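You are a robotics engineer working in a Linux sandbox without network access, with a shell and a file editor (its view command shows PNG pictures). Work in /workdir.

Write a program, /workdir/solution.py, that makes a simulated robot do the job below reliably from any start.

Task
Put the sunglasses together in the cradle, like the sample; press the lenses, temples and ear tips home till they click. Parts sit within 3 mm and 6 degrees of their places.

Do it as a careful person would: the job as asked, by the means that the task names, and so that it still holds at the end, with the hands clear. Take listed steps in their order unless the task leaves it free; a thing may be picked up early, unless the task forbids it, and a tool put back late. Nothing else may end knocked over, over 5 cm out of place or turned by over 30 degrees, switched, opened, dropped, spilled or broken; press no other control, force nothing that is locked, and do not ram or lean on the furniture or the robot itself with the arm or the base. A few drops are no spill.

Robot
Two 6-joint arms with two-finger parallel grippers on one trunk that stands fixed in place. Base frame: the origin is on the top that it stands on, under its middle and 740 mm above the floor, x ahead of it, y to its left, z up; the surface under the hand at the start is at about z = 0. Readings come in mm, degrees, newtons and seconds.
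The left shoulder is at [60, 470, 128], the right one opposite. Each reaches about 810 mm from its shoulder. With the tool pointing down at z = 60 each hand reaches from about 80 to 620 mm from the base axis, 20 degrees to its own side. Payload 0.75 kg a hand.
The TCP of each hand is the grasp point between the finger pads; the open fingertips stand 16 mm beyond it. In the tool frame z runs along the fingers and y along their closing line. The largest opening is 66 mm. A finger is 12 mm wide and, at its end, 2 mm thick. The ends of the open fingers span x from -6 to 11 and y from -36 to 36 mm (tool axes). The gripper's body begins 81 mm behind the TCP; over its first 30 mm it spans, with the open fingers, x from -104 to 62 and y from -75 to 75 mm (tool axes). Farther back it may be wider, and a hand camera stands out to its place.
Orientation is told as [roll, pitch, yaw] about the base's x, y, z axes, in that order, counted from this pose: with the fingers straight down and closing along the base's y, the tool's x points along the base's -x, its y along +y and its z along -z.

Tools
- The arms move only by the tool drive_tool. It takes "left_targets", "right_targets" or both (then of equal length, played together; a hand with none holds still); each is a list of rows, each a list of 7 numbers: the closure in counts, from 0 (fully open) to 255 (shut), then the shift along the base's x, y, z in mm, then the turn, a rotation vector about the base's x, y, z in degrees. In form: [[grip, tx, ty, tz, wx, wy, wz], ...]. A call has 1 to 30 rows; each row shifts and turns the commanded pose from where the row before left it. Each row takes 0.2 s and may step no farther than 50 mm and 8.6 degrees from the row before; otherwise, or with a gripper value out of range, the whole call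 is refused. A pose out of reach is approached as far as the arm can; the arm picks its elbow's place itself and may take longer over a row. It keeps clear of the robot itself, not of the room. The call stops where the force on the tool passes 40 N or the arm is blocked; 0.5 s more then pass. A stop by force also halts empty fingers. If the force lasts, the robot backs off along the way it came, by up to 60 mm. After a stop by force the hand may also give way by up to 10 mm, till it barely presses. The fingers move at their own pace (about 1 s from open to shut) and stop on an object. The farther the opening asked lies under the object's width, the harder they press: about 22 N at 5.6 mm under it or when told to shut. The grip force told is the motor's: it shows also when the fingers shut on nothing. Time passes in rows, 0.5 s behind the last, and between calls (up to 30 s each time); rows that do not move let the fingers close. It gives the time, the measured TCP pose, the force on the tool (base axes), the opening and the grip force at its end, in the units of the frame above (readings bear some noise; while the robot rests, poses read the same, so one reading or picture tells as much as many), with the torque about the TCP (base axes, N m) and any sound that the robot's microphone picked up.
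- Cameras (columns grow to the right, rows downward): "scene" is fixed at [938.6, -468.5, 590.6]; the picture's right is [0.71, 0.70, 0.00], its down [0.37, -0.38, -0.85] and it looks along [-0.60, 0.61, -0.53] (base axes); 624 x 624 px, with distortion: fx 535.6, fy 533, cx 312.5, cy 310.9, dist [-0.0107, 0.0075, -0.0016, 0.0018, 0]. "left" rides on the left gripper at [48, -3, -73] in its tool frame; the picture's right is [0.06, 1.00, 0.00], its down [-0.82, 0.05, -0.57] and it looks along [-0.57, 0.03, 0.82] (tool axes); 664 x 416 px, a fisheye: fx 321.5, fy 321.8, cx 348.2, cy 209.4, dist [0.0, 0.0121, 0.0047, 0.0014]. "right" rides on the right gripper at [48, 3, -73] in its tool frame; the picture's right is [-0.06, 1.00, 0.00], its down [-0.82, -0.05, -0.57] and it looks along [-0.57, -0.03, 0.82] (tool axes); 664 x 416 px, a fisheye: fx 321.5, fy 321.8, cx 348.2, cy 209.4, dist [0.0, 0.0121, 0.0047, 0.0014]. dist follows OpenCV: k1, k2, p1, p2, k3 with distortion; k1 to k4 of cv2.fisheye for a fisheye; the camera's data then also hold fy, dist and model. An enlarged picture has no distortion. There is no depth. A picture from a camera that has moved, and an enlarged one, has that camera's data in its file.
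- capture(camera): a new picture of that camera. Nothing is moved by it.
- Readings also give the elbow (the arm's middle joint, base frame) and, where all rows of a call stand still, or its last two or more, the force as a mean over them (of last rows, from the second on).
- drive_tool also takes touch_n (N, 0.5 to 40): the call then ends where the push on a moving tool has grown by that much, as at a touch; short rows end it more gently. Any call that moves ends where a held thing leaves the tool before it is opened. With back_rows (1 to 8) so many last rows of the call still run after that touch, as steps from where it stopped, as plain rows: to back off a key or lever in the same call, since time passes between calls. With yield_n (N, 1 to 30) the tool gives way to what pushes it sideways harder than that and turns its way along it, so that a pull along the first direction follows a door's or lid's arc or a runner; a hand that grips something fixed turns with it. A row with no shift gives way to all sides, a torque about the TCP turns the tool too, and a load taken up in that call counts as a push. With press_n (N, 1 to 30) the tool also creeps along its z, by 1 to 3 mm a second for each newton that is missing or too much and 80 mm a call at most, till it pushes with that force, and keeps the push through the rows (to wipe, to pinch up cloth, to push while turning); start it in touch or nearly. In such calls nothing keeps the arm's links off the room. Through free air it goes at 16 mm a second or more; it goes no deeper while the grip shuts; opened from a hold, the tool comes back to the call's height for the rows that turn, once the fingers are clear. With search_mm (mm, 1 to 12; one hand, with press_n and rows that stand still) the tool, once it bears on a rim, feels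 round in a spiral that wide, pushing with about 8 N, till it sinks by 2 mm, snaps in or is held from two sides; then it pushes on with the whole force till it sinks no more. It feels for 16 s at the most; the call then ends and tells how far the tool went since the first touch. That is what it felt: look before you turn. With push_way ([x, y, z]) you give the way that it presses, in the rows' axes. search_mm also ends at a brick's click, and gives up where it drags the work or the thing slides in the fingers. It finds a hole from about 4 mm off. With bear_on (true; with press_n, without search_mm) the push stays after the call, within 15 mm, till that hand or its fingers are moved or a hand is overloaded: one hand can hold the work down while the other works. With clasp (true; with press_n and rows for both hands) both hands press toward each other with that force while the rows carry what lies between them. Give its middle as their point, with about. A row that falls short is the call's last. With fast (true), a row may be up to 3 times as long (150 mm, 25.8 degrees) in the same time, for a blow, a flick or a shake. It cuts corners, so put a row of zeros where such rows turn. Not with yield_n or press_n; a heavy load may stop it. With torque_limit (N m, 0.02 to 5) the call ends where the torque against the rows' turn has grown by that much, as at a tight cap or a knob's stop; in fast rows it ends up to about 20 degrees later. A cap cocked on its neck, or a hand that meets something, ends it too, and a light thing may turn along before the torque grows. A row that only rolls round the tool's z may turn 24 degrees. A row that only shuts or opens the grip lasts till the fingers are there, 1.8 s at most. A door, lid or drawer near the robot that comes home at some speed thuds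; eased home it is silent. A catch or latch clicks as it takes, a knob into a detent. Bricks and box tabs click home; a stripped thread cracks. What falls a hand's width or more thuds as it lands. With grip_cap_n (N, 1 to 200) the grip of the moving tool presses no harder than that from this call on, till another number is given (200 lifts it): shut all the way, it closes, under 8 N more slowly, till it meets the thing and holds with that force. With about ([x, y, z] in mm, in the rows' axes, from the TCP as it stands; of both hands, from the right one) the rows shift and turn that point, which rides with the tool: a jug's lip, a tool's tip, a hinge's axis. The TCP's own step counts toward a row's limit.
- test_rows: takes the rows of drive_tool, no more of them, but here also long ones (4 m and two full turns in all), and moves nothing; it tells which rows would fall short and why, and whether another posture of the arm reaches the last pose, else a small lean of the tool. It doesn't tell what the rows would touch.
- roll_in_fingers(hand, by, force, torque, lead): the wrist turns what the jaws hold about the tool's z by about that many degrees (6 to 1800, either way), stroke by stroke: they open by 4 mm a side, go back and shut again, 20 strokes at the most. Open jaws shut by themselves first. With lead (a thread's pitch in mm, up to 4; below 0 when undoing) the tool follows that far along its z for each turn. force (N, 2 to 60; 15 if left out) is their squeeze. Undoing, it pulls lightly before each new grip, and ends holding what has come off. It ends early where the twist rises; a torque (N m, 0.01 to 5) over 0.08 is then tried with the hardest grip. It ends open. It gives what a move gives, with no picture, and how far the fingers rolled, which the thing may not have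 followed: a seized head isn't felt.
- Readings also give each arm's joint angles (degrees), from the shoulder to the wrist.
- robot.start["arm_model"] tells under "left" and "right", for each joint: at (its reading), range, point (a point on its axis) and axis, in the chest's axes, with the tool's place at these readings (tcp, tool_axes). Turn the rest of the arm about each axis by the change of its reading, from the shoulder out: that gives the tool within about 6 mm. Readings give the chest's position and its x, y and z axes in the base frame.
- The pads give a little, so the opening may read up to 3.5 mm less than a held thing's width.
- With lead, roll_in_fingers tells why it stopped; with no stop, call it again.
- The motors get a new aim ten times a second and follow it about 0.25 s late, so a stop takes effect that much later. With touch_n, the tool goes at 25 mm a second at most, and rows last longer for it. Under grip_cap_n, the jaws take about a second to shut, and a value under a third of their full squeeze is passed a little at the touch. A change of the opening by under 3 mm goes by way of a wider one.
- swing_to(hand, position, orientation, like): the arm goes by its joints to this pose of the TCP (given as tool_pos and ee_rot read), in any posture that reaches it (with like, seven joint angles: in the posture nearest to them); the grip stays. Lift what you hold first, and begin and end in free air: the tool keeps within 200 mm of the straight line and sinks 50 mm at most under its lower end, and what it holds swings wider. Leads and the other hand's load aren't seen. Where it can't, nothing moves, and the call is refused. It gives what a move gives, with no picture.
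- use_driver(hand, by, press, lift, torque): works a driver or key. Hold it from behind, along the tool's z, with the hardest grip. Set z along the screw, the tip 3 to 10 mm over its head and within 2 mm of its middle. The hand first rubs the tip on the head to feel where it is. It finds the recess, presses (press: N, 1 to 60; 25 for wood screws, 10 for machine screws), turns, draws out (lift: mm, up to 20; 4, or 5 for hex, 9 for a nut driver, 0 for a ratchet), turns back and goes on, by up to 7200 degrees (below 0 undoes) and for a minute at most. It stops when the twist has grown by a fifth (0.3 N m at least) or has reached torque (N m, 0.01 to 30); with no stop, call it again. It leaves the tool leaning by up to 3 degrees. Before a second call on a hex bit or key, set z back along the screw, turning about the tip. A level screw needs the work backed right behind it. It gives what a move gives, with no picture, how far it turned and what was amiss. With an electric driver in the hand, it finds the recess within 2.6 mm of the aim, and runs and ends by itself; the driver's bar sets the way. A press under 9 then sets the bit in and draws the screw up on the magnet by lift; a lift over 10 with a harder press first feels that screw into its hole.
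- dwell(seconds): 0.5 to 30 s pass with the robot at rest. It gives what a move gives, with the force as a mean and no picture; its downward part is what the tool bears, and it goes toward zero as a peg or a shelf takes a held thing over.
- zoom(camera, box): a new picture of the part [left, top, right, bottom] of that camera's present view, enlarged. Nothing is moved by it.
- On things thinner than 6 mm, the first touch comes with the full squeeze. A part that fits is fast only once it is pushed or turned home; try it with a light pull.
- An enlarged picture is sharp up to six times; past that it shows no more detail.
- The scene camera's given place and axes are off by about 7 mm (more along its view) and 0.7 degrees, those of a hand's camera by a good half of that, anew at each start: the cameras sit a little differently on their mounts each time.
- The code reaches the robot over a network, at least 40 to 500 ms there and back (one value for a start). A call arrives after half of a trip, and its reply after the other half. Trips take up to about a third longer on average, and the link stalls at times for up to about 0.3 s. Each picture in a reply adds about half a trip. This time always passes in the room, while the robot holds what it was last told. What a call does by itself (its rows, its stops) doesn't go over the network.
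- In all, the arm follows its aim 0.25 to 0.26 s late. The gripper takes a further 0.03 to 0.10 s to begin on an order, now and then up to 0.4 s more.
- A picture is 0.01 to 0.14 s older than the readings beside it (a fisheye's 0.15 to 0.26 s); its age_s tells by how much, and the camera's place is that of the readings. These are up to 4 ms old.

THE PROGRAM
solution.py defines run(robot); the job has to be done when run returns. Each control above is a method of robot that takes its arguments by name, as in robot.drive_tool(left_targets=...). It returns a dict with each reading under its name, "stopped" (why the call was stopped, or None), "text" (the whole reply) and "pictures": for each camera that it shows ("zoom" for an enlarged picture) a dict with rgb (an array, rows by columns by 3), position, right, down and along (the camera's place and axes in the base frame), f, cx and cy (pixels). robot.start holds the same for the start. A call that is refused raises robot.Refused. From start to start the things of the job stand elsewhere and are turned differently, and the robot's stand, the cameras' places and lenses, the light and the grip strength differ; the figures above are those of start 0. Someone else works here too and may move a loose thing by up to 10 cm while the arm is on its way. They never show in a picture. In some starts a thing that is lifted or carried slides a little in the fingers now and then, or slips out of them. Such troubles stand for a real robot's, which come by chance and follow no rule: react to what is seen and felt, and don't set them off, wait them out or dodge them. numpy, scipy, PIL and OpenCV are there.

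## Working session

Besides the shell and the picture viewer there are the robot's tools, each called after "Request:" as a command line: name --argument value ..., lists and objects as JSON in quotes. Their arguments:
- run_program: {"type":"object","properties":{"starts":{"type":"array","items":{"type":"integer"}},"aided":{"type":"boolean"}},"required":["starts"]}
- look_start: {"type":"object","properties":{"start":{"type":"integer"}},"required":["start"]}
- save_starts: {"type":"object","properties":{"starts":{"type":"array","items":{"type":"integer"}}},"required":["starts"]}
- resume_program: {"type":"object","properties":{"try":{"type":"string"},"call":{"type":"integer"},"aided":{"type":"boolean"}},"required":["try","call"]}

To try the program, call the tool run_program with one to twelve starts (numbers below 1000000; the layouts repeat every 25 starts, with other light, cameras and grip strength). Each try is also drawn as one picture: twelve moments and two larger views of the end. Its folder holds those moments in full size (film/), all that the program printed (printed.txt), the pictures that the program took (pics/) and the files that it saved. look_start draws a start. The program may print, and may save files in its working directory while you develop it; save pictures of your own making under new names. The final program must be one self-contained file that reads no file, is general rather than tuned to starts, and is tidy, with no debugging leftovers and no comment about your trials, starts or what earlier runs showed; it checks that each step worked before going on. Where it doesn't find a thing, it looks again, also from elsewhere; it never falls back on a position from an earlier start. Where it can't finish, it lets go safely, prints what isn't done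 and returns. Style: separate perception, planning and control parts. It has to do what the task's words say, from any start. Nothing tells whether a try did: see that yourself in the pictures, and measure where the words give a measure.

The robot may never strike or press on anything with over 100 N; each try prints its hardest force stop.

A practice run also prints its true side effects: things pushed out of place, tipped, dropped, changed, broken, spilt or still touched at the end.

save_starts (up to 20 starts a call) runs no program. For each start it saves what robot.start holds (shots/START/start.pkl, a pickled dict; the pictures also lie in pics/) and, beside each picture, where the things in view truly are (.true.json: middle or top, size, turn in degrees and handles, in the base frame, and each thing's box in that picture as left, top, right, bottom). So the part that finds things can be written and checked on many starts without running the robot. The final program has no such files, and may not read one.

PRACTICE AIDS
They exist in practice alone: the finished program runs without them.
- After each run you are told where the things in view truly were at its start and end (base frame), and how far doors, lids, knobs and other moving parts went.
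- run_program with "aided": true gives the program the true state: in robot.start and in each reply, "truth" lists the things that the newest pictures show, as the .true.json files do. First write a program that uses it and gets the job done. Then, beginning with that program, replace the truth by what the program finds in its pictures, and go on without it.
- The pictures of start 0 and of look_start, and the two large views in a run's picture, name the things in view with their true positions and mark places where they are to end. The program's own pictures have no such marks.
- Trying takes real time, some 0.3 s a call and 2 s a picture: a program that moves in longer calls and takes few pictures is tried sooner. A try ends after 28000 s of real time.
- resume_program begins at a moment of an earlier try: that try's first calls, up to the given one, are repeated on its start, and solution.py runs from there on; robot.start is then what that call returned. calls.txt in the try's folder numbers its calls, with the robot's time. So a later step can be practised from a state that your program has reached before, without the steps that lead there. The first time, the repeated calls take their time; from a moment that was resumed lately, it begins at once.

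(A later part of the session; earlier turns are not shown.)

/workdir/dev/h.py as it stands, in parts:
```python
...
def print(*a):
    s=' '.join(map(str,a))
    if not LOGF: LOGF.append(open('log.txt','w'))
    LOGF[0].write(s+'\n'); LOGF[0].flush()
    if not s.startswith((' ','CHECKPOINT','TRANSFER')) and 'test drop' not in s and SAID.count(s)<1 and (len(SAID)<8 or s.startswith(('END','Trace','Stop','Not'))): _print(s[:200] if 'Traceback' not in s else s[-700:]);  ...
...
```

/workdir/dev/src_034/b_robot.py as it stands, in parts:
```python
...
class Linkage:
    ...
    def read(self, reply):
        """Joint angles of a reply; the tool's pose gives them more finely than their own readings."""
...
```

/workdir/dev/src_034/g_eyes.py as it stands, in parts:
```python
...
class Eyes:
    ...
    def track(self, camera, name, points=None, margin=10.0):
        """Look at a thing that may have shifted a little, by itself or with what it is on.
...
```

```bash
cd /workdir; cat src/d_edges.py | sed -n 1,276p; ls runs | tail -20
```

```text
# ======================================================================================
# Perception: fitting a shape's outline to a picture.
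# ======================================================================================

class Picture:
    """A camera picture with its lens model."""

    def __init__(self, data):
        self.rgb = np.ascontiguousarray(data["rgb"], np.float32)
        self.focal = np.array([data["f"], data.get("fy", data["f"])], float)
        self.centre = np.array([data["cx"], data["cy"]], float)
        self.model = data.get("model", "pinhole")
        self.dist = np.array(data.get("dist", np.zeros(5)), float)
        self.told_pose = pose(Rotation.from_matrix(np.c_[data["right"], data["down"], data["along"]]).as_matrix(),
                              data["position"])
        self.size = np.array(self.rgb.shape[1::-1])

    def project(self, points):
        """Pixels of points in the camera's frame."""
        flat = points[..., :2] / np.maximum(points[..., 2:], 1e-3)
        square = (flat ** 2).sum(-1, keepdims=True)
        k = self.dist
        if self.model == "fisheye":
            radius = np.sqrt(square) + 1e-9
            angle = np.arctan(radius)
            flat = flat * angle / radius * np.polyval([k[3], k[2], k[1], k[0], 1], angle ** 2)
        elif self.model == "radial":
            skew = np.array([k[3], k[2]])
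            flat = flat * (np.polyval([k[4], k[1], k[0], 1], square) + 2 * (flat @ skew)[..., None]) + square * skew
        return flat * self.focal + self.centre

    def holds(self, pixels, margin=0):
        return ((pixels >= margin) & (pixels <= self.size - 1 - margin)).all(-1)

    def cover(self, placed, margin, colours=(RED, GREEN, GOLD, BLACK, STEEL, HOLLOW)):
        """A mask of the solids of these colours in (shape, pose in the camera) pairs, some pixels wider than they are."""
        mask = np.zeros(self.size[::-1], np.float32)
        for corners, colour in (solid for shape, where in placed for solid in moved(where, shape.solids)):
            if colour in colours and corners[:, 2].min() > 0:
                pixels = self.project(np.linspace(corners[:, None], corners, 6).reshape(-1, 3)).clip(-1e4, 1e4)
                cv2.fillConvexPoly(mask, cv2.convexHull(pixels.astype(np.int32)), 1)
        return cv2.dilate(mask, np.ones((2 * margin + 1,) * 2))

    def colours(self, pixels):
        return cv2.remap(self.rgb, pixels.astype(np.float32), None, cv2.INTER_LINEAR, borderMode=cv2.BORDER_REPLICATE)


def strength_of(colour, rgb):
    """A level that is higher on a colour than round it, in any light."""
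    red, green, blue = np.moveaxis(np.log(rgb + 12), -1, 0)
    redness = red + 0.6 * blue - 1.6 * green
    return np.select([colour == RED, colour == GOLD, colour == GREEN], [redness, -redness, -redness - 0.3 * red],
                     -np.maximum(red, np.maximum(green, blue)))


class Outline:
    """Points on the outline of one of the (shape, pose in the camera) pairs, where a picture should show it."""

    def __init__(self, picture, placed, spacing=5.0):
        shape, where = placed[0]
        ends = carry(where, shape.points)[shape.edge_ends]
        sides = shape.edge_sides @ where[:3, :3].T
        facing = -np.einsum("esc,ec->es", sides, unit(ends.mean(1)))
        lengths = np.linalg.norm(unit(ends[:, 1]) - unit(ends[:, 0]), axis=1) * picture.focal[0]
        breadths = (facing * shape.side_areas).max(1) * picture.focal[0] ** 2 / (ends[:, 0] ** 2).sum(1) / (lengths + 1e-9)
        # At a grazing angle a glossy face mirrors the room and pales; of a narrow one, the wrong edge would be taken.
        glossy = np.isin(shape.colours[shape.edge_owners], (RED, GOLD))
        pale = glossy & (facing.max(1) < 0.42)
        contour = ((facing > 0.15 * glossy[:, None]).sum(1) == 1) & (~pale | (breadths > 14))
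        # A lens's rim mirrors the room, too, so only its nearer face shows.
        far = (shape.centres - shape.centres.mean(0)) @ inverse(where)[:3, 3] < 0
        lengths *= contour & ~((shape.colours == PLAIN) | (shape.colours == GREEN) & far)[shape.edge_owners]
        marks = np.arange(spacing / 2, lengths.sum() - 1e-6, spacing)
        edge = np.searchsorted(np.cumsum(lengths), marks)
        share = ((np.cumsum(lengths)[edge] - marks) / lengths[edge])[:, None]
        points = ends[edge, 0] * (1 - share) + ends[edge, 1] * share
        inside = (points[:, 2] > 10) & picture.holds(picture.project(points), 6)
        edge, share, points = edge[inside], share[inside], points[inside]

        along = unit(ends[edge, 1] - ends[edge, 0])
        outward = unit(np.cross(along, points))
        flip = np.sign((outward * sides[edge].sum(1)).sum(1))[:, None]
        owner, depth = shape.edge_owners[edge], np.linalg.norm(points, axis=1)
        rays = unit(unit(points) + np.array([-2, 0.5, 4])[:, None, None] * outward * flip / picture.focal[0])
        nearest, colour = self._first_hits(placed, rays.reshape(-1, 3), np.tile(owner, 3))
        nearest, colour = nearest.reshape(3, -1), colour.reshape(3, -1)
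        alike = (colour == shape.colours[owner]) | ((colour == HOLLOW) & (shape.colours[owner] == RED))
        free = nearest > depth * (1 - 15 / max(picture.focal[0], 1200)) - 0.5
        keep = (free[0] | alike[0]) & free[1:].all(0) & ~alike[1:].any(0)
        self.points = carry(inverse(where), points[keep])
        self.tangents = (along * flip)[keep] @ where[:3, :3]
        self.colours = shape.colours[owner[keep]]
        self.faint = np.isin(self.colours, (STEEL, GOLD)) | pale[edge[keep]]
        self.ends, self.share = shape.edge_ends[edge[keep]], share[keep]  # DEV

    @staticmethod
    def _first_hits(placed, rays, owners):
        nearest, colours = np.full(len(rays), np.inf), np.full(len(rays), PLAIN)
        for number, (shape, where) in enumerate(placed):
            ray, solid, depth = shape.hits(inverse(where)[:3, 3], rays @ where[:3, :3])
            depth = np.where((solid == owners[ray]) & (number == 0), np.nan, depth)
            np.fmin.at(nearest, ray, depth)
            first = depth == nearest[ray]
            colours[ray[first]] = shape.colours[solid[first]]
        return nearest, colours

    def seen(self, picture, where):
        """The points' pixels, their outward normals, and how far each of the six motions moves them along these."""
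        points = carry(where, self.points)
        pixels = picture.project(points)
        slopes = (picture.project(points + 0.01 * where[:3, :3].T[:, None]) - pixels) / 0.01
        normals = unit(np.einsum("anp,na->np", slopes, self.tangents)[:, ::-1] * (1, -1))
        shifts = np.einsum("anp,np->na", slopes, normals)
        return pixels, normals, np.c_[shifts, np.cross(self.points, shifts)]


def find_edges(picture, spots, normals, colours, reach):
    """How far along each normal the picture shows an edge of that colour, and whether it shows one."""
    span = int(np.ceil(reach.max())) + 6
    steps = np.arange(-span, span + 1)
    track = spots[:, None] + steps[None, :, None] * normals[:, None]
    aside = (normals[:, ::-1] * [1, -1])[:, None]
    rgb = sum(picture.colours(track + aside * step) for step in (-1.3, 0, 1.3)) / 3
    kind = colours[:, None]
    level = strength_of(kind, rgb)
    step_height = cv2.filter2D(level, -1, np.array([[0.2, 0.4, 0.4, 0, -0.4, -0.4, -0.2]]))
    stroke_depth = np.minimum(level - np.roll(level, 4, 1), level - np.roll(level, -4, 1))
    strength = np.where(kind == STROKE, 1.5 * stroke_depth, np.where(kind == STEEL, np.abs(step_height), step_height))
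    peak = (strength >= np.roll(strength, 1, 1)) & (strength >= np.roll(strength, -1, 1))
    near = steps / (reach[:, None] + 1)
    score = np.tanh(strength / 0.45) * (1 - 0.5 * near ** 2) * (np.abs(near) <= 1) * peak
    best, rows = score.argmax(1).clip(5, 2 * span - 5), np.arange(len(spots))
    found = (score[rows, best] > 0) & (strength[rows, best] > 0.16)

    window = rgb[rows[:, None], best[:, None] + np.arange(-5, 6)]
    contrast = window[:, 1:3].mean(1) - window[:, 8:10].mean(1)
    slope = np.maximum(np.einsum("nsc,nc->ns", window[:, 1:-2] - window[:, 2:-1], contrast), 0)
    slope = np.maximum(slope - 0.25 * slope.max(1, keepdims=True), 0)
    fine = slope @ np.arange(-3.5, 4) / (slope.sum(1) + 1e-9)
    grey = window.mean(2)
    dip = np.maximum(np.minimum(grey[:, :1], grey[:, -1:]) - grey, 0) ** 2
    fine = np.where(colours == STROKE, dip @ np.arange(-5, 6) / (dip.sum(1) + 1e-9), fine)
    return steps[best] + fine, found


def likely_shifts(picture, spots, normals, colours, reach, count=3):
    """The shifts of a whole outline, up to reach pixels, that best lay it on edges of its colours."""
    scale = max(1.0, reach / 40)
    span = int(reach / scale) + 1
    score = np.zeros((2 * span + 1,) * 2, np.float32)
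    for colour in set(colours) - {STEEL}:
        rgb = cv2.erode(picture.rgb, np.ones((int(scale) | 1,) * 2)) if colour == STROKE else picture.rgb
        small = cv2.resize(rgb, None, fx=1 / scale, fy=1 / scale, interpolation=cv2.INTER_AREA)
        level = cv2.GaussianBlur(strength_of(np.array(colour), small), (0, 0), 0.9)
        level = np.pad(level, span + 1, mode="edge")
        down, right = np.gradient(level)
        bends = np.gradient(down)[0], *np.gradient(right)
        for (x, y), (nx, ny) in zip(((spots[colours == colour] + 0.5) / scale).astype(int) + 1, normals[colours == colour]):
            window = np.s_[y:y + 2 * span + 1, x:x + 2 * span + 1]
            if colour == STROKE:
                fall = -4 * (ny * ny * bends[0][window] + 2 * nx * ny * bends[1][window] + nx * nx * bends[2][window])
            else:
                fall = -nx * right[window] - ny * down[window] - np.abs(ny * right[window] - nx * down[window])
            score += np.clip(fall / 0.12, 0, 1)
    steps = np.stack(np.meshgrid(*[np.arange(-span, span + 1)] * 2), -1)
    score *= 1 - 0.2 * (steps ** 2).sum(-1) / span ** 2
    peaks = (score == cv2.dilate(score, np.ones((7, 7)))) & (score >= 0.6 * score.max())
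    return steps[peaks][np.argsort(-score[peaks])[:count]] * scale


class Fit:
    """A shape's pose in the camera as a picture shows it, found from a guess and that guess's covariance."""

    EDGE_NOISE, SWELLING, LEAST_SUPPORT = 1.5, 0.15, 0.5

    def __init__(self, picture, placed, covariance):
        self.picture, self.covariance = picture, covariance
        (self.shape, self.guess), self.others = placed[0], placed[1:]
        self.twist, self.information, self.support = np.zeros(6), np.zeros((6, 6)), 0.0
        self.outline = outline = Outline(picture, placed)
        self.in_view = len(outline.points) >= 12
        if not self.in_view:
            return
        pixels, normals, slopes = outline.seen(picture, self.guess)
        centre = outline.points.mean(0)
        spot = picture.project(carry(self.guess, centre))
        drift = np.array([picture.project(carry(nudged(self.guess, step), centre)) - spot for step in 1e-4 * np.eye(6)]).T / 1e-4
        scatter = drift @ covariance @ drift.T
        reach = min(3 * np.sqrt(np.linalg.eigvalsh(scatter)[-1]), 280)
        gain = covariance @ drift.T @ np.linalg.inv(scatter + np.eye(2) * (2 + reach / 60) ** 2)
        doubt = covariance - gain @ drift @ covariance
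        root = np.linalg.cholesky(doubt)
        _, sizes, ways = np.linalg.svd(slopes @ root / np.sqrt(len(slopes)), full_matrices=False)
        warps = np.outer((0, 1.7, -1.7) if sizes[0] > 1.5 else 0, root @ ways[0])
        for warp, shift in itertools.product(warps, likely_shifts(picture, pixels, normals, outline.colours, reach + 4)):
            twist, information, support = self._settle(outline, gain @ shift + warp, doubt)
            if support >= self.support + 0.05 * warp.any():
                self.twist, self.information, self.support = twist, information, support
            if support > 0.85:
                break

    @property
    def pose(self):
        return nudged(self.guess, self.twist)

    @property
    def found(self):
        return self.in_view and self.support >= self.LEAST_SUPPORT

    @property
    def evidence(self):
        """Grows with the length of outline that is seen, and shrinks with the length that is missed."""
        return len(self.outline.points) * max(self.support - 0.4, 0)

    @property
    def hints(self):
        """The share of the outline by which its faint pieces are rather seen than missed."""
        if not self.found:
            return 0.0
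        pixels, normals, _ = self.outline.seen(self.picture, self.pose)
        seen = find_edges(self.picture, pixels, normals, self.outline.colours, np.full(len(pixels), 2.0))[1]
        return np.mean(self.outline.faint * (2 * seen - 1))

    @property
    def contrast(self):
        """How much more of the shape's main colour the picture shows inside of it than round it."""
        colour = np.bincount(self.shape.colours[self.shape.colours != PLAIN]).argmax()
        inside = self.picture.cover([(self.shape, self.pose)], 0, [colour])
        beside = cv2.dilate(inside, np.ones((21, 21))) - inside
        if not self.found or not inside.any() or not beside.any():
            return 0.0
        inside, beside = (strength_of(colour, self.picture.rgb[mask > 0]) for mask in (inside, beside))
        return np.percentile(inside, 30) - beside.mean()

    def polish(self, others):
        """Fit again, with the outline of the pose found among the other things' new poses.
        A pose that hides much of the outline is not trusted."""
        length = len(self.outline.points)
        self.outline = Outline(self.picture, [(self.shape, self.pose)] + others)
        self.in_view = len(self.outline.points) >= 12
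        if self.in_view:
            doubt = np.linalg.inv(np.linalg.inv(self.covariance) + self.information / 50)
            self.twist, self.information, self.support = self._settle(self.outline, self.twist, doubt)
            self.support *= min(1.8 * len(self.outline.points) / length, 1)

    def travel(self):
        """How far, in mm, the outline was seen to lie from the guess."""
        slopes = self.outline.seen(self.picture, self.guess)[2]
        return np.abs(slopes @ self.twist / np.linalg.norm(slopes[:, :3], axis=1)).max()

    def _settle(self, outline, twist, doubt):
        prior = np.linalg.inv(self.covariance)
        pixels, normals, slopes = outline.seen(self.picture, nudged(self.guess, twist))
        reach = np.minimum(2.5 * np.sqrt(((slopes @ doubt) * slopes).sum(1)), 50) + 4
        while True:
            offsets, found = find_edges(self.picture, pixels, normals, outline.colours, reach)
            edges = pixels + normals * offsets[:, None]
            for strictness in (1.2, 2, 2.5):
                misses = ((edges - pixels) * normals).sum(1)
                weights = found / (1 + (strictness * misses / reach) ** 2) ** 2 / (self.EDGE_NOISE * reach / 3) ** 2
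                # Blur and rounded edges make the whole outline seem a little fatter or thinner, which tells nothing.
                scales = np.linalg.norm(slopes[:, :3], axis=1)
                swelling = weights * scales / (weights @ scales ** 2 + self.SWELLING ** -2)
                gains = (slopes - np.outer(scales, swelling @ slopes)).T * weights
                information = gains @ slopes
                twist = twist + np.linalg.solve(information + prior, gains @ misses - prior @ twist)
                pixels, normals, slopes = outline.seen(self.picture, nudged(self.guess, twist))
            if reach.max() <= 3:
                misses = ((edges - pixels) * normals).sum(1)
                misses -= scales * np.clip(swelling @ misses, -self.SWELLING, self.SWELLING)
                agree = found & (np.abs(misses) < 0.8 + 0.15 * scales)
                expected = self.picture.holds(pixels, 3) & (agree | ~outline.faint)
                return twist, information, agree[expected].sum() / max(expected.sum(), 0.6 * len(agree))
            reach = np.maximum(reach * 0.65, 3)


032_start135
032_start139
033_start135
033_start139
033_start140
033_start141
033_start142
033_start143
034_start150
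034_start151
034_start152
034_start153
034_start154
034_start155
034_start156
034_start157
034_start158
034_start159
034_start160
034_start161
```

```bash
cd /workdir; cat dev/h.py | head -120; grep -n "pop\|: it\|TRANSFER" runs/034_start155/log.txt | head -40
```

```text
# ---- dev harness
import pickle,os,time,traceback
np.set_printoptions(suppress=True,precision=2,linewidth=200)
_print=print; LOGF=[]; SAID=[]
def print(*a):
    s=' '.join(map(str,a))
    if not LOGF: LOGF.append(open('log.txt','w'))
    LOGF[0].write(s+'\n'); LOGF[0].flush()
    if not s.startswith((' ','CHECKPOINT','TRANSFER')) and 'test drop' not in s and SAID.count(s)<1 and (len(SAID)<8 or s.startswith(('END','Trace','Stop','Not'))): _print(s[:200] if 'Traceback' not in s else s[-700:]); SAID.append(s)
class Proxy:
    def __init__(s,robot,n=0): s.r=robot; s.n=n; s.log=[]; s.start=robot.start; s.Refused=robot.Refused; s.pics=[]
    def __getattr__(s,k):
        f=getattr(s.r,k)
        def call(**a):
            try: r=f(**a)
            except s.Refused as e: print('REFUSED',k,e); raise
            s.n+=1; s.last=r
            s.log.append((s.n,k,a,{x:v for x,v in r.items() if x not in('pictures','text')}))
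            for p in r.get('pictures',{}).values(): s.pics.append((s.n,a.get('camera'),{x:v for x,v in p.items() if x!='rgb'}))
            ex=[l for l in r['text'].split('\n') if l and not l.startswith(('t:','left_','right_','chest','left joints','right joints','stops so far'))]
            if (ex or r.get('stopped')) and (k not in('zoom','capture') or 'heard' in r['text']): print(f'  [{s.n}] EXTRA',ex,r.get('stopped'))
            return r
        return call
def state_of(w): return dict(poses=dict(w.belief.poses),slots=dict(w.belief.slots),cov=w.belief.covariance.copy(),parents=dict(w.parents),joints=dict(w.joints),openings=dict(w.openings),clicks=w.clicks,pops=w.pops)
def set_state(w,s):
    w.belief.poses,w.belief.slots,w.belief.covariance,w.parents,w.joints,w.openings=dict(s['poses']),dict(s['slots']),s['cov'].copy(),dict(s['parents']),dict(s['joints']),dict(s['openings'])
STUDIES=[]; NUDGES=[]
_fit=Eyes.fit; _confirm=Eyes._confirm; _search=Eyes.search; _step=Job.step; _nudge=Arm.nudge
def fit_(s,camera,picture,name):
    n=picture.n; quiet=getattr(s,'quiet',None) is not None; s.last[camera]=n,picture
    if picture.fresh: STUDIES.append(dict(n=n,camera=camera,names=[name],state=state_of(s.world),prior=picture.state)); picture.fresh=False
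    f=_fit(s,camera,picture,name)
    if f.found or not quiet: draw(picture.im,picture,f.outline,nudged(f.guess,f.twist))
    if not quiet or len(s.quiet)<12: cv2.imwrite(f'ov_{n:04d}.jpg',picture.im)
    if quiet: s.quiet.append(f'{f.support:.2f}')
    else: print(f'  [{n}] {camera[0]} sees {name} {f.support:.2f}{"" if f.found else "!"} n{len(f.outline.points)} {fmt(f.twist)}',f'tr {f.travel():.2f}' if f.in_view else '')
    return f
def confirm_(s,camera,name,guesses):
    s.quiet=[]; r=_confirm(s,camera,name,guesses); F=s.world.pose(name) if r else guesses[0][1]
    print(f'  [{s.robot.n}] {camera[0]} confirm {name} {r} score {guesses[0][0]:.2f}',' '.join(sorted(s.quiet)[::-1][:5]),len(s.quiet),F[:3,3].round(),round(yaw_of(F)/DEG),round(np.arccos(min(F[2,2],1))/DEG)); s.quiet=None; return r
_load=Eyes.look_at_load
def load_(s,side,marks):
    n=s.world.load(side); P=s.world.belief.poses[n]; s.quiet=[]; s.last={}; r=_load(s,side,marks); D=s.world.belief.poses[n]@inverse(P); k=len(s.last); m=len(marks)*(k>1)
    print(f'  [{s.robot.n}] {side[0]} load {n} {r}','/'.join(s.quiet[:m]),'|',*s.quiet[m:m+k],'|',*s.quiet[-k:],len(s.quiet),fmt(np.r_[carry(D,FINGERTIP)-FINGERTIP,turn_vector(D)]),s.world.openings[side],f'sd {s.unsureness(side,n):.1f}'); s.quiet=None
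    for c,(n_,pic) in s.last.items():
        pl=s._placed(c,n); cv2.imwrite(f'ov_{n_:04d}.jpg',draw(bgr(pic),pic,Outline(pic,pl),pl[0][1]))
    return r
_enlarge=Eyes.enlarge
def enlarge_(s,camera,points,margin):
    p=_enlarge(s,camera,points,margin); p.n=s.robot.n; p.im=bgr(p); p.state=state_of(s.world); p.fresh=True; return p
Eyes.enlarge=enlarge_; Eyes.last={}
def search_(s,camera,names,least,*within):
    STUDIES.append(dict(n=s.robot.n+2,camera=camera,names=list(names),state=state_of(s.world),search=True,within=within)); return _search(s,camera,names,least,*within)
def save(j,name):
    print('CHECKPOINT',name,j.robot.n,'t',j.robot.log and [l[3]['t'] for l in j.robot.log if 't' in l[3]][-1])
    pickle.dump(dict(n=j.robot.n,start=j.robot.start,world=state_of(j.world),job={k:v for k,v in j.__dict__.items() if k in('mounted','lost','failed')},arms={h:{k:v for k,v in a.__dict__.items() if k not in('robot','world','linkage')} for h,a in j.arms.items()}),open(f'ck_{j.robot.n}.pkl','wb'))
def step_(j): save(j,''); return _step(j)
def nudge_(a,way,point,may_touch=False):
    d=dict(n=a.robot.n+1,side=a.side,way=way,point=point,touch=may_touch,q0=a.joints,aim0=a.aim,sag=a.aim_for(a.joints)-a.joints); _nudge(a,way,point,may_touch); NUDGES.append(dict(d,q1=a.joints,aim1=a.aim))
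Eyes.fit=fit_; Eyes._confirm=confirm_; Eyes.search=search_; Job.step=step_; Eyes.look_at_load=load_; Arm.nudge=nudge_
CK=None; Job.TRIES=22
def main(j): j.run()
def run(robot):
    t0=time.time()
    if CK:
        d=pickle.load(open(CK,'rb')); r=Proxy(robot,d['n']); r.start=d['start']; j=Job(r); set_state(j.world,d['world']); j.world.clicks=d['world'].get('clicks',0); j.world.pops=d['world'].get('pops',0); j.__dict__.update(d['job']); j.prepare=lambda:None
        for h,a in j.arms.items(): a.__dict__.update(d['arms'][h])
    else: r=Proxy(robot); j=Job(r)
    j.robot=r
    try: main(j)
    except Exception: print(traceback.format_exc())
    finally:
        print('END mounted',len(j.mounted),'clicks',j.world.clicks,'pops',j.world.pops,'calls',r.n,'real',round(time.time()-t0),'cpu',round(time.process_time()))
        pickle.dump(dict(log=r.log,pics=r.pics,studies=STUDIES,nudges=NUDGES,start=r.start),open('log.pkl','wb'))
def fmt(d): return f'{d[:3].round(2)} {(d[3:]/DEG).round(1)}'
18:TRANSFER frame right 16.7 0 1.83 cradle move
37:TRANSFER left lens right 37.2 -8 2.52 frame move
66:TRANSFER right lens right 37.2 4 2.07 frame move
90:TRANSFER right temple left 5.5 20 2.56 frame move
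119:TRANSFER left temple left 5.5 -45 4.79 frame move
141:TRANSFER left ear tip left 10 -45 4.44 left temple move
157:  [272] EXTRA ['heard: pop'] None
164:TRANSFER left ear tip left 10.1 -45 4.1 left temple move
178:TRANSFER left ear tip left 10.1 -45 4.08 left temple move
197:TRANSFER right ear tip left 10 36 2.3 right temple move
220:END mounted 7 clicks 7 pops 1 calls 358 real 752 cpu 26
```

```bash
cd /workdir; sed -n 141,197p runs/034_start155/log.txt | cut -c1-150; echo; grep -n "TRANSFER\|heard: pop\|: it\|: the" runs/034_start161/log.txt
```

```text
TRANSFER left ear tip left 10 -45 4.44 left temple move
  [250] l sees left ear tip 1.00 n162 [-0.12  0.93 -0.49] [ 0.3  0.1 -0.2] tr 0.74
  [254] l sees left ear tip 0.93 n236 [-0.15  0.08 -0.43] [ 0.1 -0.2 -0.2] tr 0.21
     settle [-4.23 -4.54 -4.11]
     settle [-0.06 -0.2  -0.51]
     settle [-2.96 -2.23 -4.04]
     settle [-0.4  -0.08  0.16]
   crept [-0.2 -0.3 -0.8]
   width 9.1
  [260] l sees left ear tip 0.98 n141 [-0.36  0.36 -0.21] [ 0.8 -0.6 -0.4] tr 0.87
  [266] l load left ear tip True 0.81/0.99 | 0.95 1.00 | 0.91 1.00 6 [-0.01  0.05 -0.18] [0.  0.  0.1] 9.1 sd 0.5
  [268] l sees left temple 0.74 n51 [ 0.16  0.03 -0.04] [ 0.3  0.1 -0. ] tr 0.67
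  [271] l sees left temple 0.44! n22 [-0.16 -0.11  0.08] [ 0. -0. -0.] tr 0.27
  [271] l sees left temple 0.32! n58 [ 0.29 -0.13  0.08] [2.3 7.7 1.2] tr 14.01
  [271] l sees left temple 0.81 n33 [ 4.2  -1.47  0.06] [ 3.2  3.5 -0.5] tr 12.02
     settle [-9.82  2.74 -1.59]
  [272] EXTRA ['heard: pop'] None
     settle [-1.43 -0.19  3.96]
   lower (0, 0) [ 0.2   0.97 12.25]
   press 2 [-1.83  1.75  0.2 ]
   press 4 [ -5.19   4.58 -11.92]
left ear tip: the push misses its seat
CHECKPOINT  277 t 312.3
TRANSFER left ear tip left 10.1 -45 4.1 left temple move
  [282] l load left ear tip True 0.65/0.58 | 0.90 0.98 | 0.96 0.97 6 [-0.08  0.05  0.31] [ 0.1 -0.  -0.1] 9.1 sd 0.4
  [284] l sees left temple 0.19! n43 [-0.    0.01  0.14] [-0.1 -0.1 -0.2] tr 0.27
  [284] l sees left temple 0.35! n43 [-0.13 -0.08 -0.02] [ 2.   3.8 -1.9] tr 7.46
  [284] l sees left temple 0.57 n38 [ 1.98 -0.31  0.22] [0.7 4.1 1.3] tr 9.12
  [284] l sees frame 0.90 n107 [-1.3   0.45  0.87] [0.1 0.1 0.1] tr 1.50
  [284] l sees left temple 0.24! n42 [-0.1   0.01  0.25] [-0.2 -0.1 -0.1] tr 0.47
left ear tip: the left temple is not seen where it was
CHECKPOINT  286 t 322.0
  [292] r sees left temple 0.03! n183 [-0.38  0.63  0.16] [0.2 0.1 0.2] tr 0.70
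  [292] r sees left temple 1.00 n183 [-0.96  2.09  0.27] [-3.7 -4.3 -0.5] tr 11.90
  [292] r sees left temple 0.99 n185 [-1.4   1.79 -0.28] [-3.6 -4.4 -0.1] tr 11.94
  [294] r sees left temple 1.00 n185 [-0.18  0.35 -0.18] [ 0.2 -0.   0.2] tr 0.37
  [296] s sees left temple 0.97 n110 [-0.51 -0.33 -1.12] [ 0.1 -0.3  0.1] tr 1.36
TRANSFER left ear tip left 10.1 -45 4.08 left temple move
  [303] l load left ear tip True 0.77/0.96 | 0.95 1.00 | 0.96 1.00 6 [-0.18 -0.04 -0.05] [ 0.1 -0.   0.2] 9.1 sd 0.4
  [305] l sees left temple 0.88 n42 [-0.29 -0.02  0.14] [ 0.  -0.1  0. ] tr 0.55
  [308] l sees left temple 0.64 n17 [-0.11 -0.04  0.11] [-0.  -0.2 -0.1] tr 0.35
  [308] l sees left temple 0.64 n17 [-0.06 -0.07  0.04] [-0.1 -0.2 -0.8] tr 0.41
  [308] l sees left temple 0.68 n39 [ 5.    1.63 -0.03] [ 3.4  4.4 -2.4] tr 12.93
     settle [ 1.15 -0.65 -2.54]
     settle [-0.42 -0.55  0.55]
     settle [-0.3  -0.7   0.57]
     settle [-0.4  -0.37  0.45]
   lower (0, 0) [ 0.59 -1.47 14.73]
   lower (0, 0) [-0.64 -0.89 13.06]
  [314] EXTRA ['heard: snap'] None
   press 2 [-0.01 -2.    5.15]
  [315] EXTRA ['heard: snap'] None
   press 4 [-1.15 -1.42  0.54]
  [319] s sees left ear tip 1.00 n89 [ 2.04 -0.14 -1.65] [-0.7 -0.4 -0.3] tr 1.63
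  [321] l sees left ear tip 0.95 n218 [-0.45  0.52 -0.23] [ 0.3 -0.   0.1] tr 0.51
CHECKPOINT  321 t 365.8
TRANSFER right ear tip left 10 36 2.3 right temple move

16:TRANSFER frame right 12.8 18 3.31 cradle move
26:  [88] EXTRA ['stopped in row 9 (right hand): the held thing left the tool; the commanded pose is now the measured one'] stopped in row 9 (right hand): the held thing left the tool; the commanded pose is now the measured one
27:frame: the right arm stopped: stopped in row 9 (right hand): the held thing left the tool; the commanded pose is now the measured one
31:TRANSFER frame right 12.8 12 3.44 cradle move
50:TRANSFER left lens right 49.8 -16 4.39 frame move
74:TRANSFER right lens right 49.8 -12 3.92 frame move
99:TRANSFER right temple left 5.5 15 2.37 frame move
123:TRANSFER left temple left 10.8 40 6.26 frame move
148:TRANSFER right ear tip left 10 27 2.55 right temple move
173:TRANSFER left ear tip left 10 45 4.67 left temple move
190:  [349] EXTRA ['heard: pop'] None
```

```bash
cd /workdir; sed -n 173,215p runs/034_start161/log.txt | cut -c1-150; echo; cat > /tmp/st.py <<'E'
import re,glob,sys
# list track() alternatives (3 fits with same call no.) in normal runs
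for f in sorted(glob.glob('runs/0[23]*/log.txt')):
    L=open(f).read().split('\n'); i=0
    if f[5:8] < '027': continue
    pat=re.compile(r'\s+\[(\d+)\] (\w) sees (.*?) (\d\.\d\d)(!?) n(\d+) .*?(tr ([\d.]+))?$')
    M=[pat.match(l) for l in L]
    for i in range(len(L)-2):
        m=M[i:i+3]
        if all(m) and len({(x[1],x[3]) for x in m})==1 and not (i and M[i-1] and (M[i-1][1],M[i-1][3])==(m[0][1],m[0][3])):
            s=[float(x[4]) for x in m]; sc=[max(s[0]+.15,.68),s[1]-.02,s[2]-.04]
            k=sc.index(max(sc))
            if k: print(f[5:-8],m[0][1],m[0][3],k,' | '.join(f'{x[4]} n{x[6]} tr{x[8]}' for x in m))
E
python3 /tmp/st.py
```

```text
TRANSFER left ear tip left 10 45 4.67 left temple move
  [325] l sees left ear tip 1.00 n177 [-0.6  -0.5   0.05] [0.2 0.1 0. ] tr 0.79
  [329] l sees left ear tip 0.90 n217 [-0.2   0.21 -0.1 ] [ 0.1  0.1 -0.3] tr 0.14
     settle [-3.91 -4.44 -2.55]
     settle [0.01 0.06 0.73]
     settle [-2.58 -2.36 -2.8 ]
     settle [-0.66 -0.29 -0.58]
   crept [ 0.6 -0.1  0.9]
   width 9.4
  [335] l sees left ear tip 1.00 n105 [-0.24  0.11  0.08] [ 1.  -0.2  0.2] tr 0.74
  [340] l load left ear tip True 0.47/0.98 | 0.99 0.00 | 0.98 0.00 6 [0.05 0.01 0.01] [ 0.  -0.1  0.1] 9.4 sd 0.4
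  [342] l sees left temple 1.00 n26 [-0.04 -0.39  0.01] [-0.  -0.   0.1] tr 0.36
  [345] l sees left temple 1.00 n119 [-0.01  0.16 -0.09] [ 0.   0.1 -0.1] tr 0.17
     settle [-0.05 -1.35  0.66]
     settle [-0.28 -0.28 -0.43]
   lower (0, 0) [-0.41  0.12 15.09]
   lower (0, 0) [ 0.91 -1.89 18.21]
  [349] EXTRA ['heard: pop'] None
   lower (0, 0) [-0.25 -0.41 11.4 ]
  [350] EXTRA ['heard: snap'] None
   press 2 [ 0.16 -1.02  4.94]
  [351] EXTRA ['heard: snap'] None
   press 4 [-0.91 -0.46  1.28]
  [355] s sees left ear tip 1.00 n38 [0.03 0.93 0.62] [-0.5 -0.2 -1.2] tr 1.66
  [357] l sees left ear tip 0.91 n211 [-0.35 -0.13  0.93] [0.3 0.1 0.2] tr 0.96
END mounted 7 clicks 7 pops 1 calls 358 real 716 cpu 28

027_start102 228 right lens 1 0.31 n177 tr1.07 | 0.99 n166 tr2.34 | 0.99 n166 tr2.32
028_start146 209 frame 1 0.62 n128 tr0.25 | 0.81 n145 tr0.40 | 0.76 n146 tr0.42
031_start134 271 right temple 2 0.28 n12 tr8.45 | 0.61 n26 tr8.48 | 0.88 n8 trNone
031_start134 279 right temple 1 0.49 n65 tr12.10 | 0.72 n0 trNone | 0.06 n15 tr11.68
031_start134 289 right temple 2 0.28 n12 tr8.02 | 0.35 n17 tr7.96 | 0.94 n3 trNone
031_start134 299 right temple 1 0.35 n14 tr2.82 | 0.84 n5 trNone | 0.32 n13 tr2.70
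031_start134 313 right temple 1 0.54 n145 tr10.24 | 0.93 n0 trNone | 0.93 n0 trNone
031_start134 335 right temple 2 0.48 n186 tr2.22 | 0.35 n106 tr2.19 | 1.00 n22 tr2.32
031_start134 380 right temple 1 0.57 n151 tr3.03 | 0.99 n133 tr3.65 | 0.91 n127 tr2.94
032_start132 180 right lens 2 0.05 n187 tr2.98 | 0.07 n187 tr4.77 | 0.98 n188 tr27.06
032_start132 556 right ear tip 1 0.41 n150 tr0.92 | 1.00 n150 tr3.68 | 0.99 n151 tr3.72
032_start135 478 right temple 2 0.47 n247 tr0.26 | 0.47 n247 tr0.97 | 0.82 n151 tr1.24
032_start135 992 right temple 2 0.45 n248 tr0.50 | 0.45 n248 tr0.97 | 0.80 n145 tr1.30
032_start135 1103 right temple 2 0.47 n252 tr0.65 | 0.47 n250 tr1.12 | 0.83 n153 tr1.42
032_start139 128 left lens 1 0.58 n249 tr0.38 | 0.78 n248 tr0.46 | 0.79 n248 tr0.48
032_start139 578 right ear tip 2 0.09 n133 tr2.78 | 0.14 n126 tr3.09 | 0.87 n106 tr8.67
033_start135 533 right ear tip 2 0.37 n163 tr1.65 | 0.41 n167 tr1.10 | 0.87 n167 tr6.50
033_start135 554 right ear tip 2 0.38 n164 tr3.17 | 0.41 n165 tr2.27 | 0.86 n167 tr5.94
033_start140 474 right ear tip 2 0.22 n141 tr0.33 | 0.37 n146 tr3.18 | 0.98 n137 tr3.76
034_start152 318 right ear tip 1 0.02 n154 tr0.24 | 1.00 n152 tr3.43 | 1.00 n150 tr3.44
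034_start155 271 left temple 2 0.44 n22 tr0.27 | 0.32 n58 tr14.01 | 0.81 n33 tr12.02
034_start155 292 left temple 1 0.03 n183 tr0.70 | 1.00 n183 tr11.90 | 0.99 n185 tr11.94
034_start159 291 left ear tip 1 0.03 n150 tr0.23 | 0.99 n155 tr3.50 | 0.99 n149 tr3.56
```

```bash
cd /workdir; cat > /tmp/st2.py <<'E'
import re,glob,sys,collections
D=collections.defaultdict(list)
for f in sorted(glob.glob('runs/0[23]*/log.txt')):
    if f[5:8] < '024' or f[5:8] in ('029','030','031','032','033'): continue
    cur=None
    for l in open(f):
        m=re.match(r'TRANSFER (.*?) (left|right) ([\d.]+) (-?\d+) ([\d.]+) (.*) (\w+)$',l.strip())
        if m: cur=m
        m=re.match(r'\s+width ([\d.]+)',l)
        if m and cur: D[cur[1].replace('left ','').replace('right ',''),round(float(cur[3]))].append((float(m[1]),int(cur[4]),f[5:-8]))
for k,v in sorted(D.items()):
    v.sort(); print(k,len(v),[x[0] for x in v][:6],'...',[x[0] for x in v][-4:])
    if k[0]=='temple' and k[1]>7: print(v)
E
python3 /tmp/st2.py; grep -n "TRANSFER\|heard: pop\|: it\|: the\|width\|load" runs/034_start158/log.txt | cut -c1-170 | sed -n 10,60p
```

```text
('ear tip', 10) 51 [8.7, 8.7, 8.8, 8.8, 8.8, 8.8] ... [9.3, 9.4, 9.4, 9.4]
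('frame', 13) 3 [11.8, 11.9, 11.9] ... [11.8, 11.9, 11.9]
('frame', 17) 30 [16.2, 16.2, 16.2, 16.2, 16.2, 16.3] ... [16.5, 16.5, 16.6, 16.6]
('lens', 37) 66 [2.4, 35.2, 35.3, 35.3, 35.3, 35.3] ... [35.9, 35.9, 35.9, 38.3]
('lens', 48) 1 [45.9] ... [45.9]
('lens', 50) 6 [47.8, 47.8, 47.9, 47.9, 47.9, 47.9] ... [47.9, 47.9, 47.9, 47.9]
('temple', 6) 40 [4.4, 4.6, 4.6, 5.3, 5.3, 5.3] ... [5.6, 5.6, 5.6, 5.8]
('temple', 11) 4 [9.1, 9.2, 9.4, 9.4] ... [9.1, 9.2, 9.4, 9.4]
[(9.1, 40, '024_start111'), (9.2, -45, '034_start158'), (9.4, -45, '028_start133'), (9.4, 40, '034_start161')]
('temple', 12) 3 [11.2, 11.2, 11.5] ... [11.2, 11.2, 11.5]
[(11.2, -5, '034_start151'), (11.2, 60, '034_start158'), (11.5, -5, '028_start148')]
('temple', 13) 7 [11.6, 11.7, 11.8, 11.8, 11.8, 11.8] ... [11.8, 11.8, 11.8, 11.8]
[(11.6, 50, '034_start158'), (11.7, 25, '024_start107'), (11.8, 15, '024_start111'), (11.8, 15, '027_start102'), (11.8, 15, '034_start152'), (11.8, 25, '034_start156'), (11.8, 25, '034_start157')]
93:TRANSFER right temple left 10.8 -45 6.43 frame move
103:   width 9.2
105:  [192] l load right temple True 0.93 | 0.76 0.92 | 0.76 0.92 5 [-2.29  0.36  5.96] [ 1.   1.5 -1.1] 8.4 sd 1.2
106:right temple: it has slid in the fingers
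108:TRANSFER right temple left 9.4 -41 2.78 frame move
109:  [198] l load right temple True 0.87 | 0.86 0.89 | 0.85 0.91 5 [1.24 0.1  0.68] [-1.1  2.6 -0.1] 8.4 sd 1.1
129:right temple: the left hand does not get to its place
131:TRANSFER right temple left 9.4 -39 5.13 frame move
132:  [225] l load right temple True 0.94 | 0.63 0.90 | 0.10 0.03 67 [-2.85 -1.35 -0.83] [ 3.  -5.7  2.1] 8.4 sd 0.6
133:right temple: it has slid in the fingers
135:TRANSFER right temple left 9.4 -45 4.41 frame move
136:  [232] l load right temple True 0.96 | 0.81 0.93 | 0.81 0.93 5 [2.84 1.5  0.87] [-3.4  6.2 -2.6] 8.4 sd 0.7
137:right temple: it has slid in the fingers
139:TRANSFER right temple left 9.4 -38 5.25 frame move
140:  [239] l load right temple True 0.92 | 0.65 0.90 | 0.09 0.02 67 [-2.71 -1.11 -1.15] [ 3.8 -6.2  1.6] 8.4 sd 0.6
141:right temple: it has slid in the fingers
143:TRANSFER right temple left 9.4 -44 4.46 frame move
144:  [246] l load right temple True 0.93 | 0.73 0.95 | 0.73 0.95 71 [2.22 0.69 0.37] [-3.1  5.1 -1.2] 8.4 sd 0.6
161:right temple: the push misses its seat
163:TRANSFER right temple left 9.4 -39 6.26 None move
164:  [267] l load right temple True  | 0.77 0.94 | 0.77 0.94 4 [-2.75 -1.28 -0.17] [2.1 1.1 2. ] 8.0 sd 1.6
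176:TRANSFER right temple left 12.8 50 4.12 frame move
184:   width 11.6
186:right temple: it has slipped out of the fingers
187:  [295] EXTRA ['stopped in row 1 (left hand): the held thing left the tool; the commanded pose is now the measured one'] stopped in row 1 (left hand): the held thing 
191:TRANSFER right temple left 11.9 60 5.33 frame move
199:   width 11.2
201:  [337] l load right temple True 0.89 | 0.99 0.89 | 0.99 0.89 5 [ 0.3  -0.03  0.02] [ 0.  -1.1  0.2] 11.2 sd 0.5
217:TRANSFER left temple left 5.5 15 2.81 frame move
225:   width 5.6
227:  [374] l load left temple True 0.84 | 0.91 0.78 | 0.91 0.78 5 [ 0.25 -0.01 -0.07] [-0.1 -0.8  0.2] 5.6 sd 0.4
245:TRANSFER left ear tip left 10 27 2.73 left temple move
253:   width 9.2
255:  [412] l load left ear tip True 0.72/1.00 | 1.00 0.74 | 0.99 0.70 6 [ 0.31  0.03 -0.38] [-0.1 -0.4  0.2] 9.2 sd 0.4
268:TRANSFER right ear tip left 10 -45 8.56 None move
276:   width 9.2
278:  [446] l load right ear tip True  | 0.93 1.00 | 0.93 1.00 4 [-0.25  0.05  0.25] [-0.5 -3.  -0.6] 9.2 sd 0.5
284:TRANSFER right ear tip right 10 -50 4.7 right temple move
304:right ear tip: the right hand does not get to its place
306:TRANSFER right ear tip right 10 -63 6.58 right temple move
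315:   width 8.8
317:  [501] r load right ear tip True 0.82/0.99 | 1.00 0.94 | 1.00 1.00 6 [-0.07 -0.03  0.16] [-0.  -0.2  0. ] 8.8 sd 0.3
```

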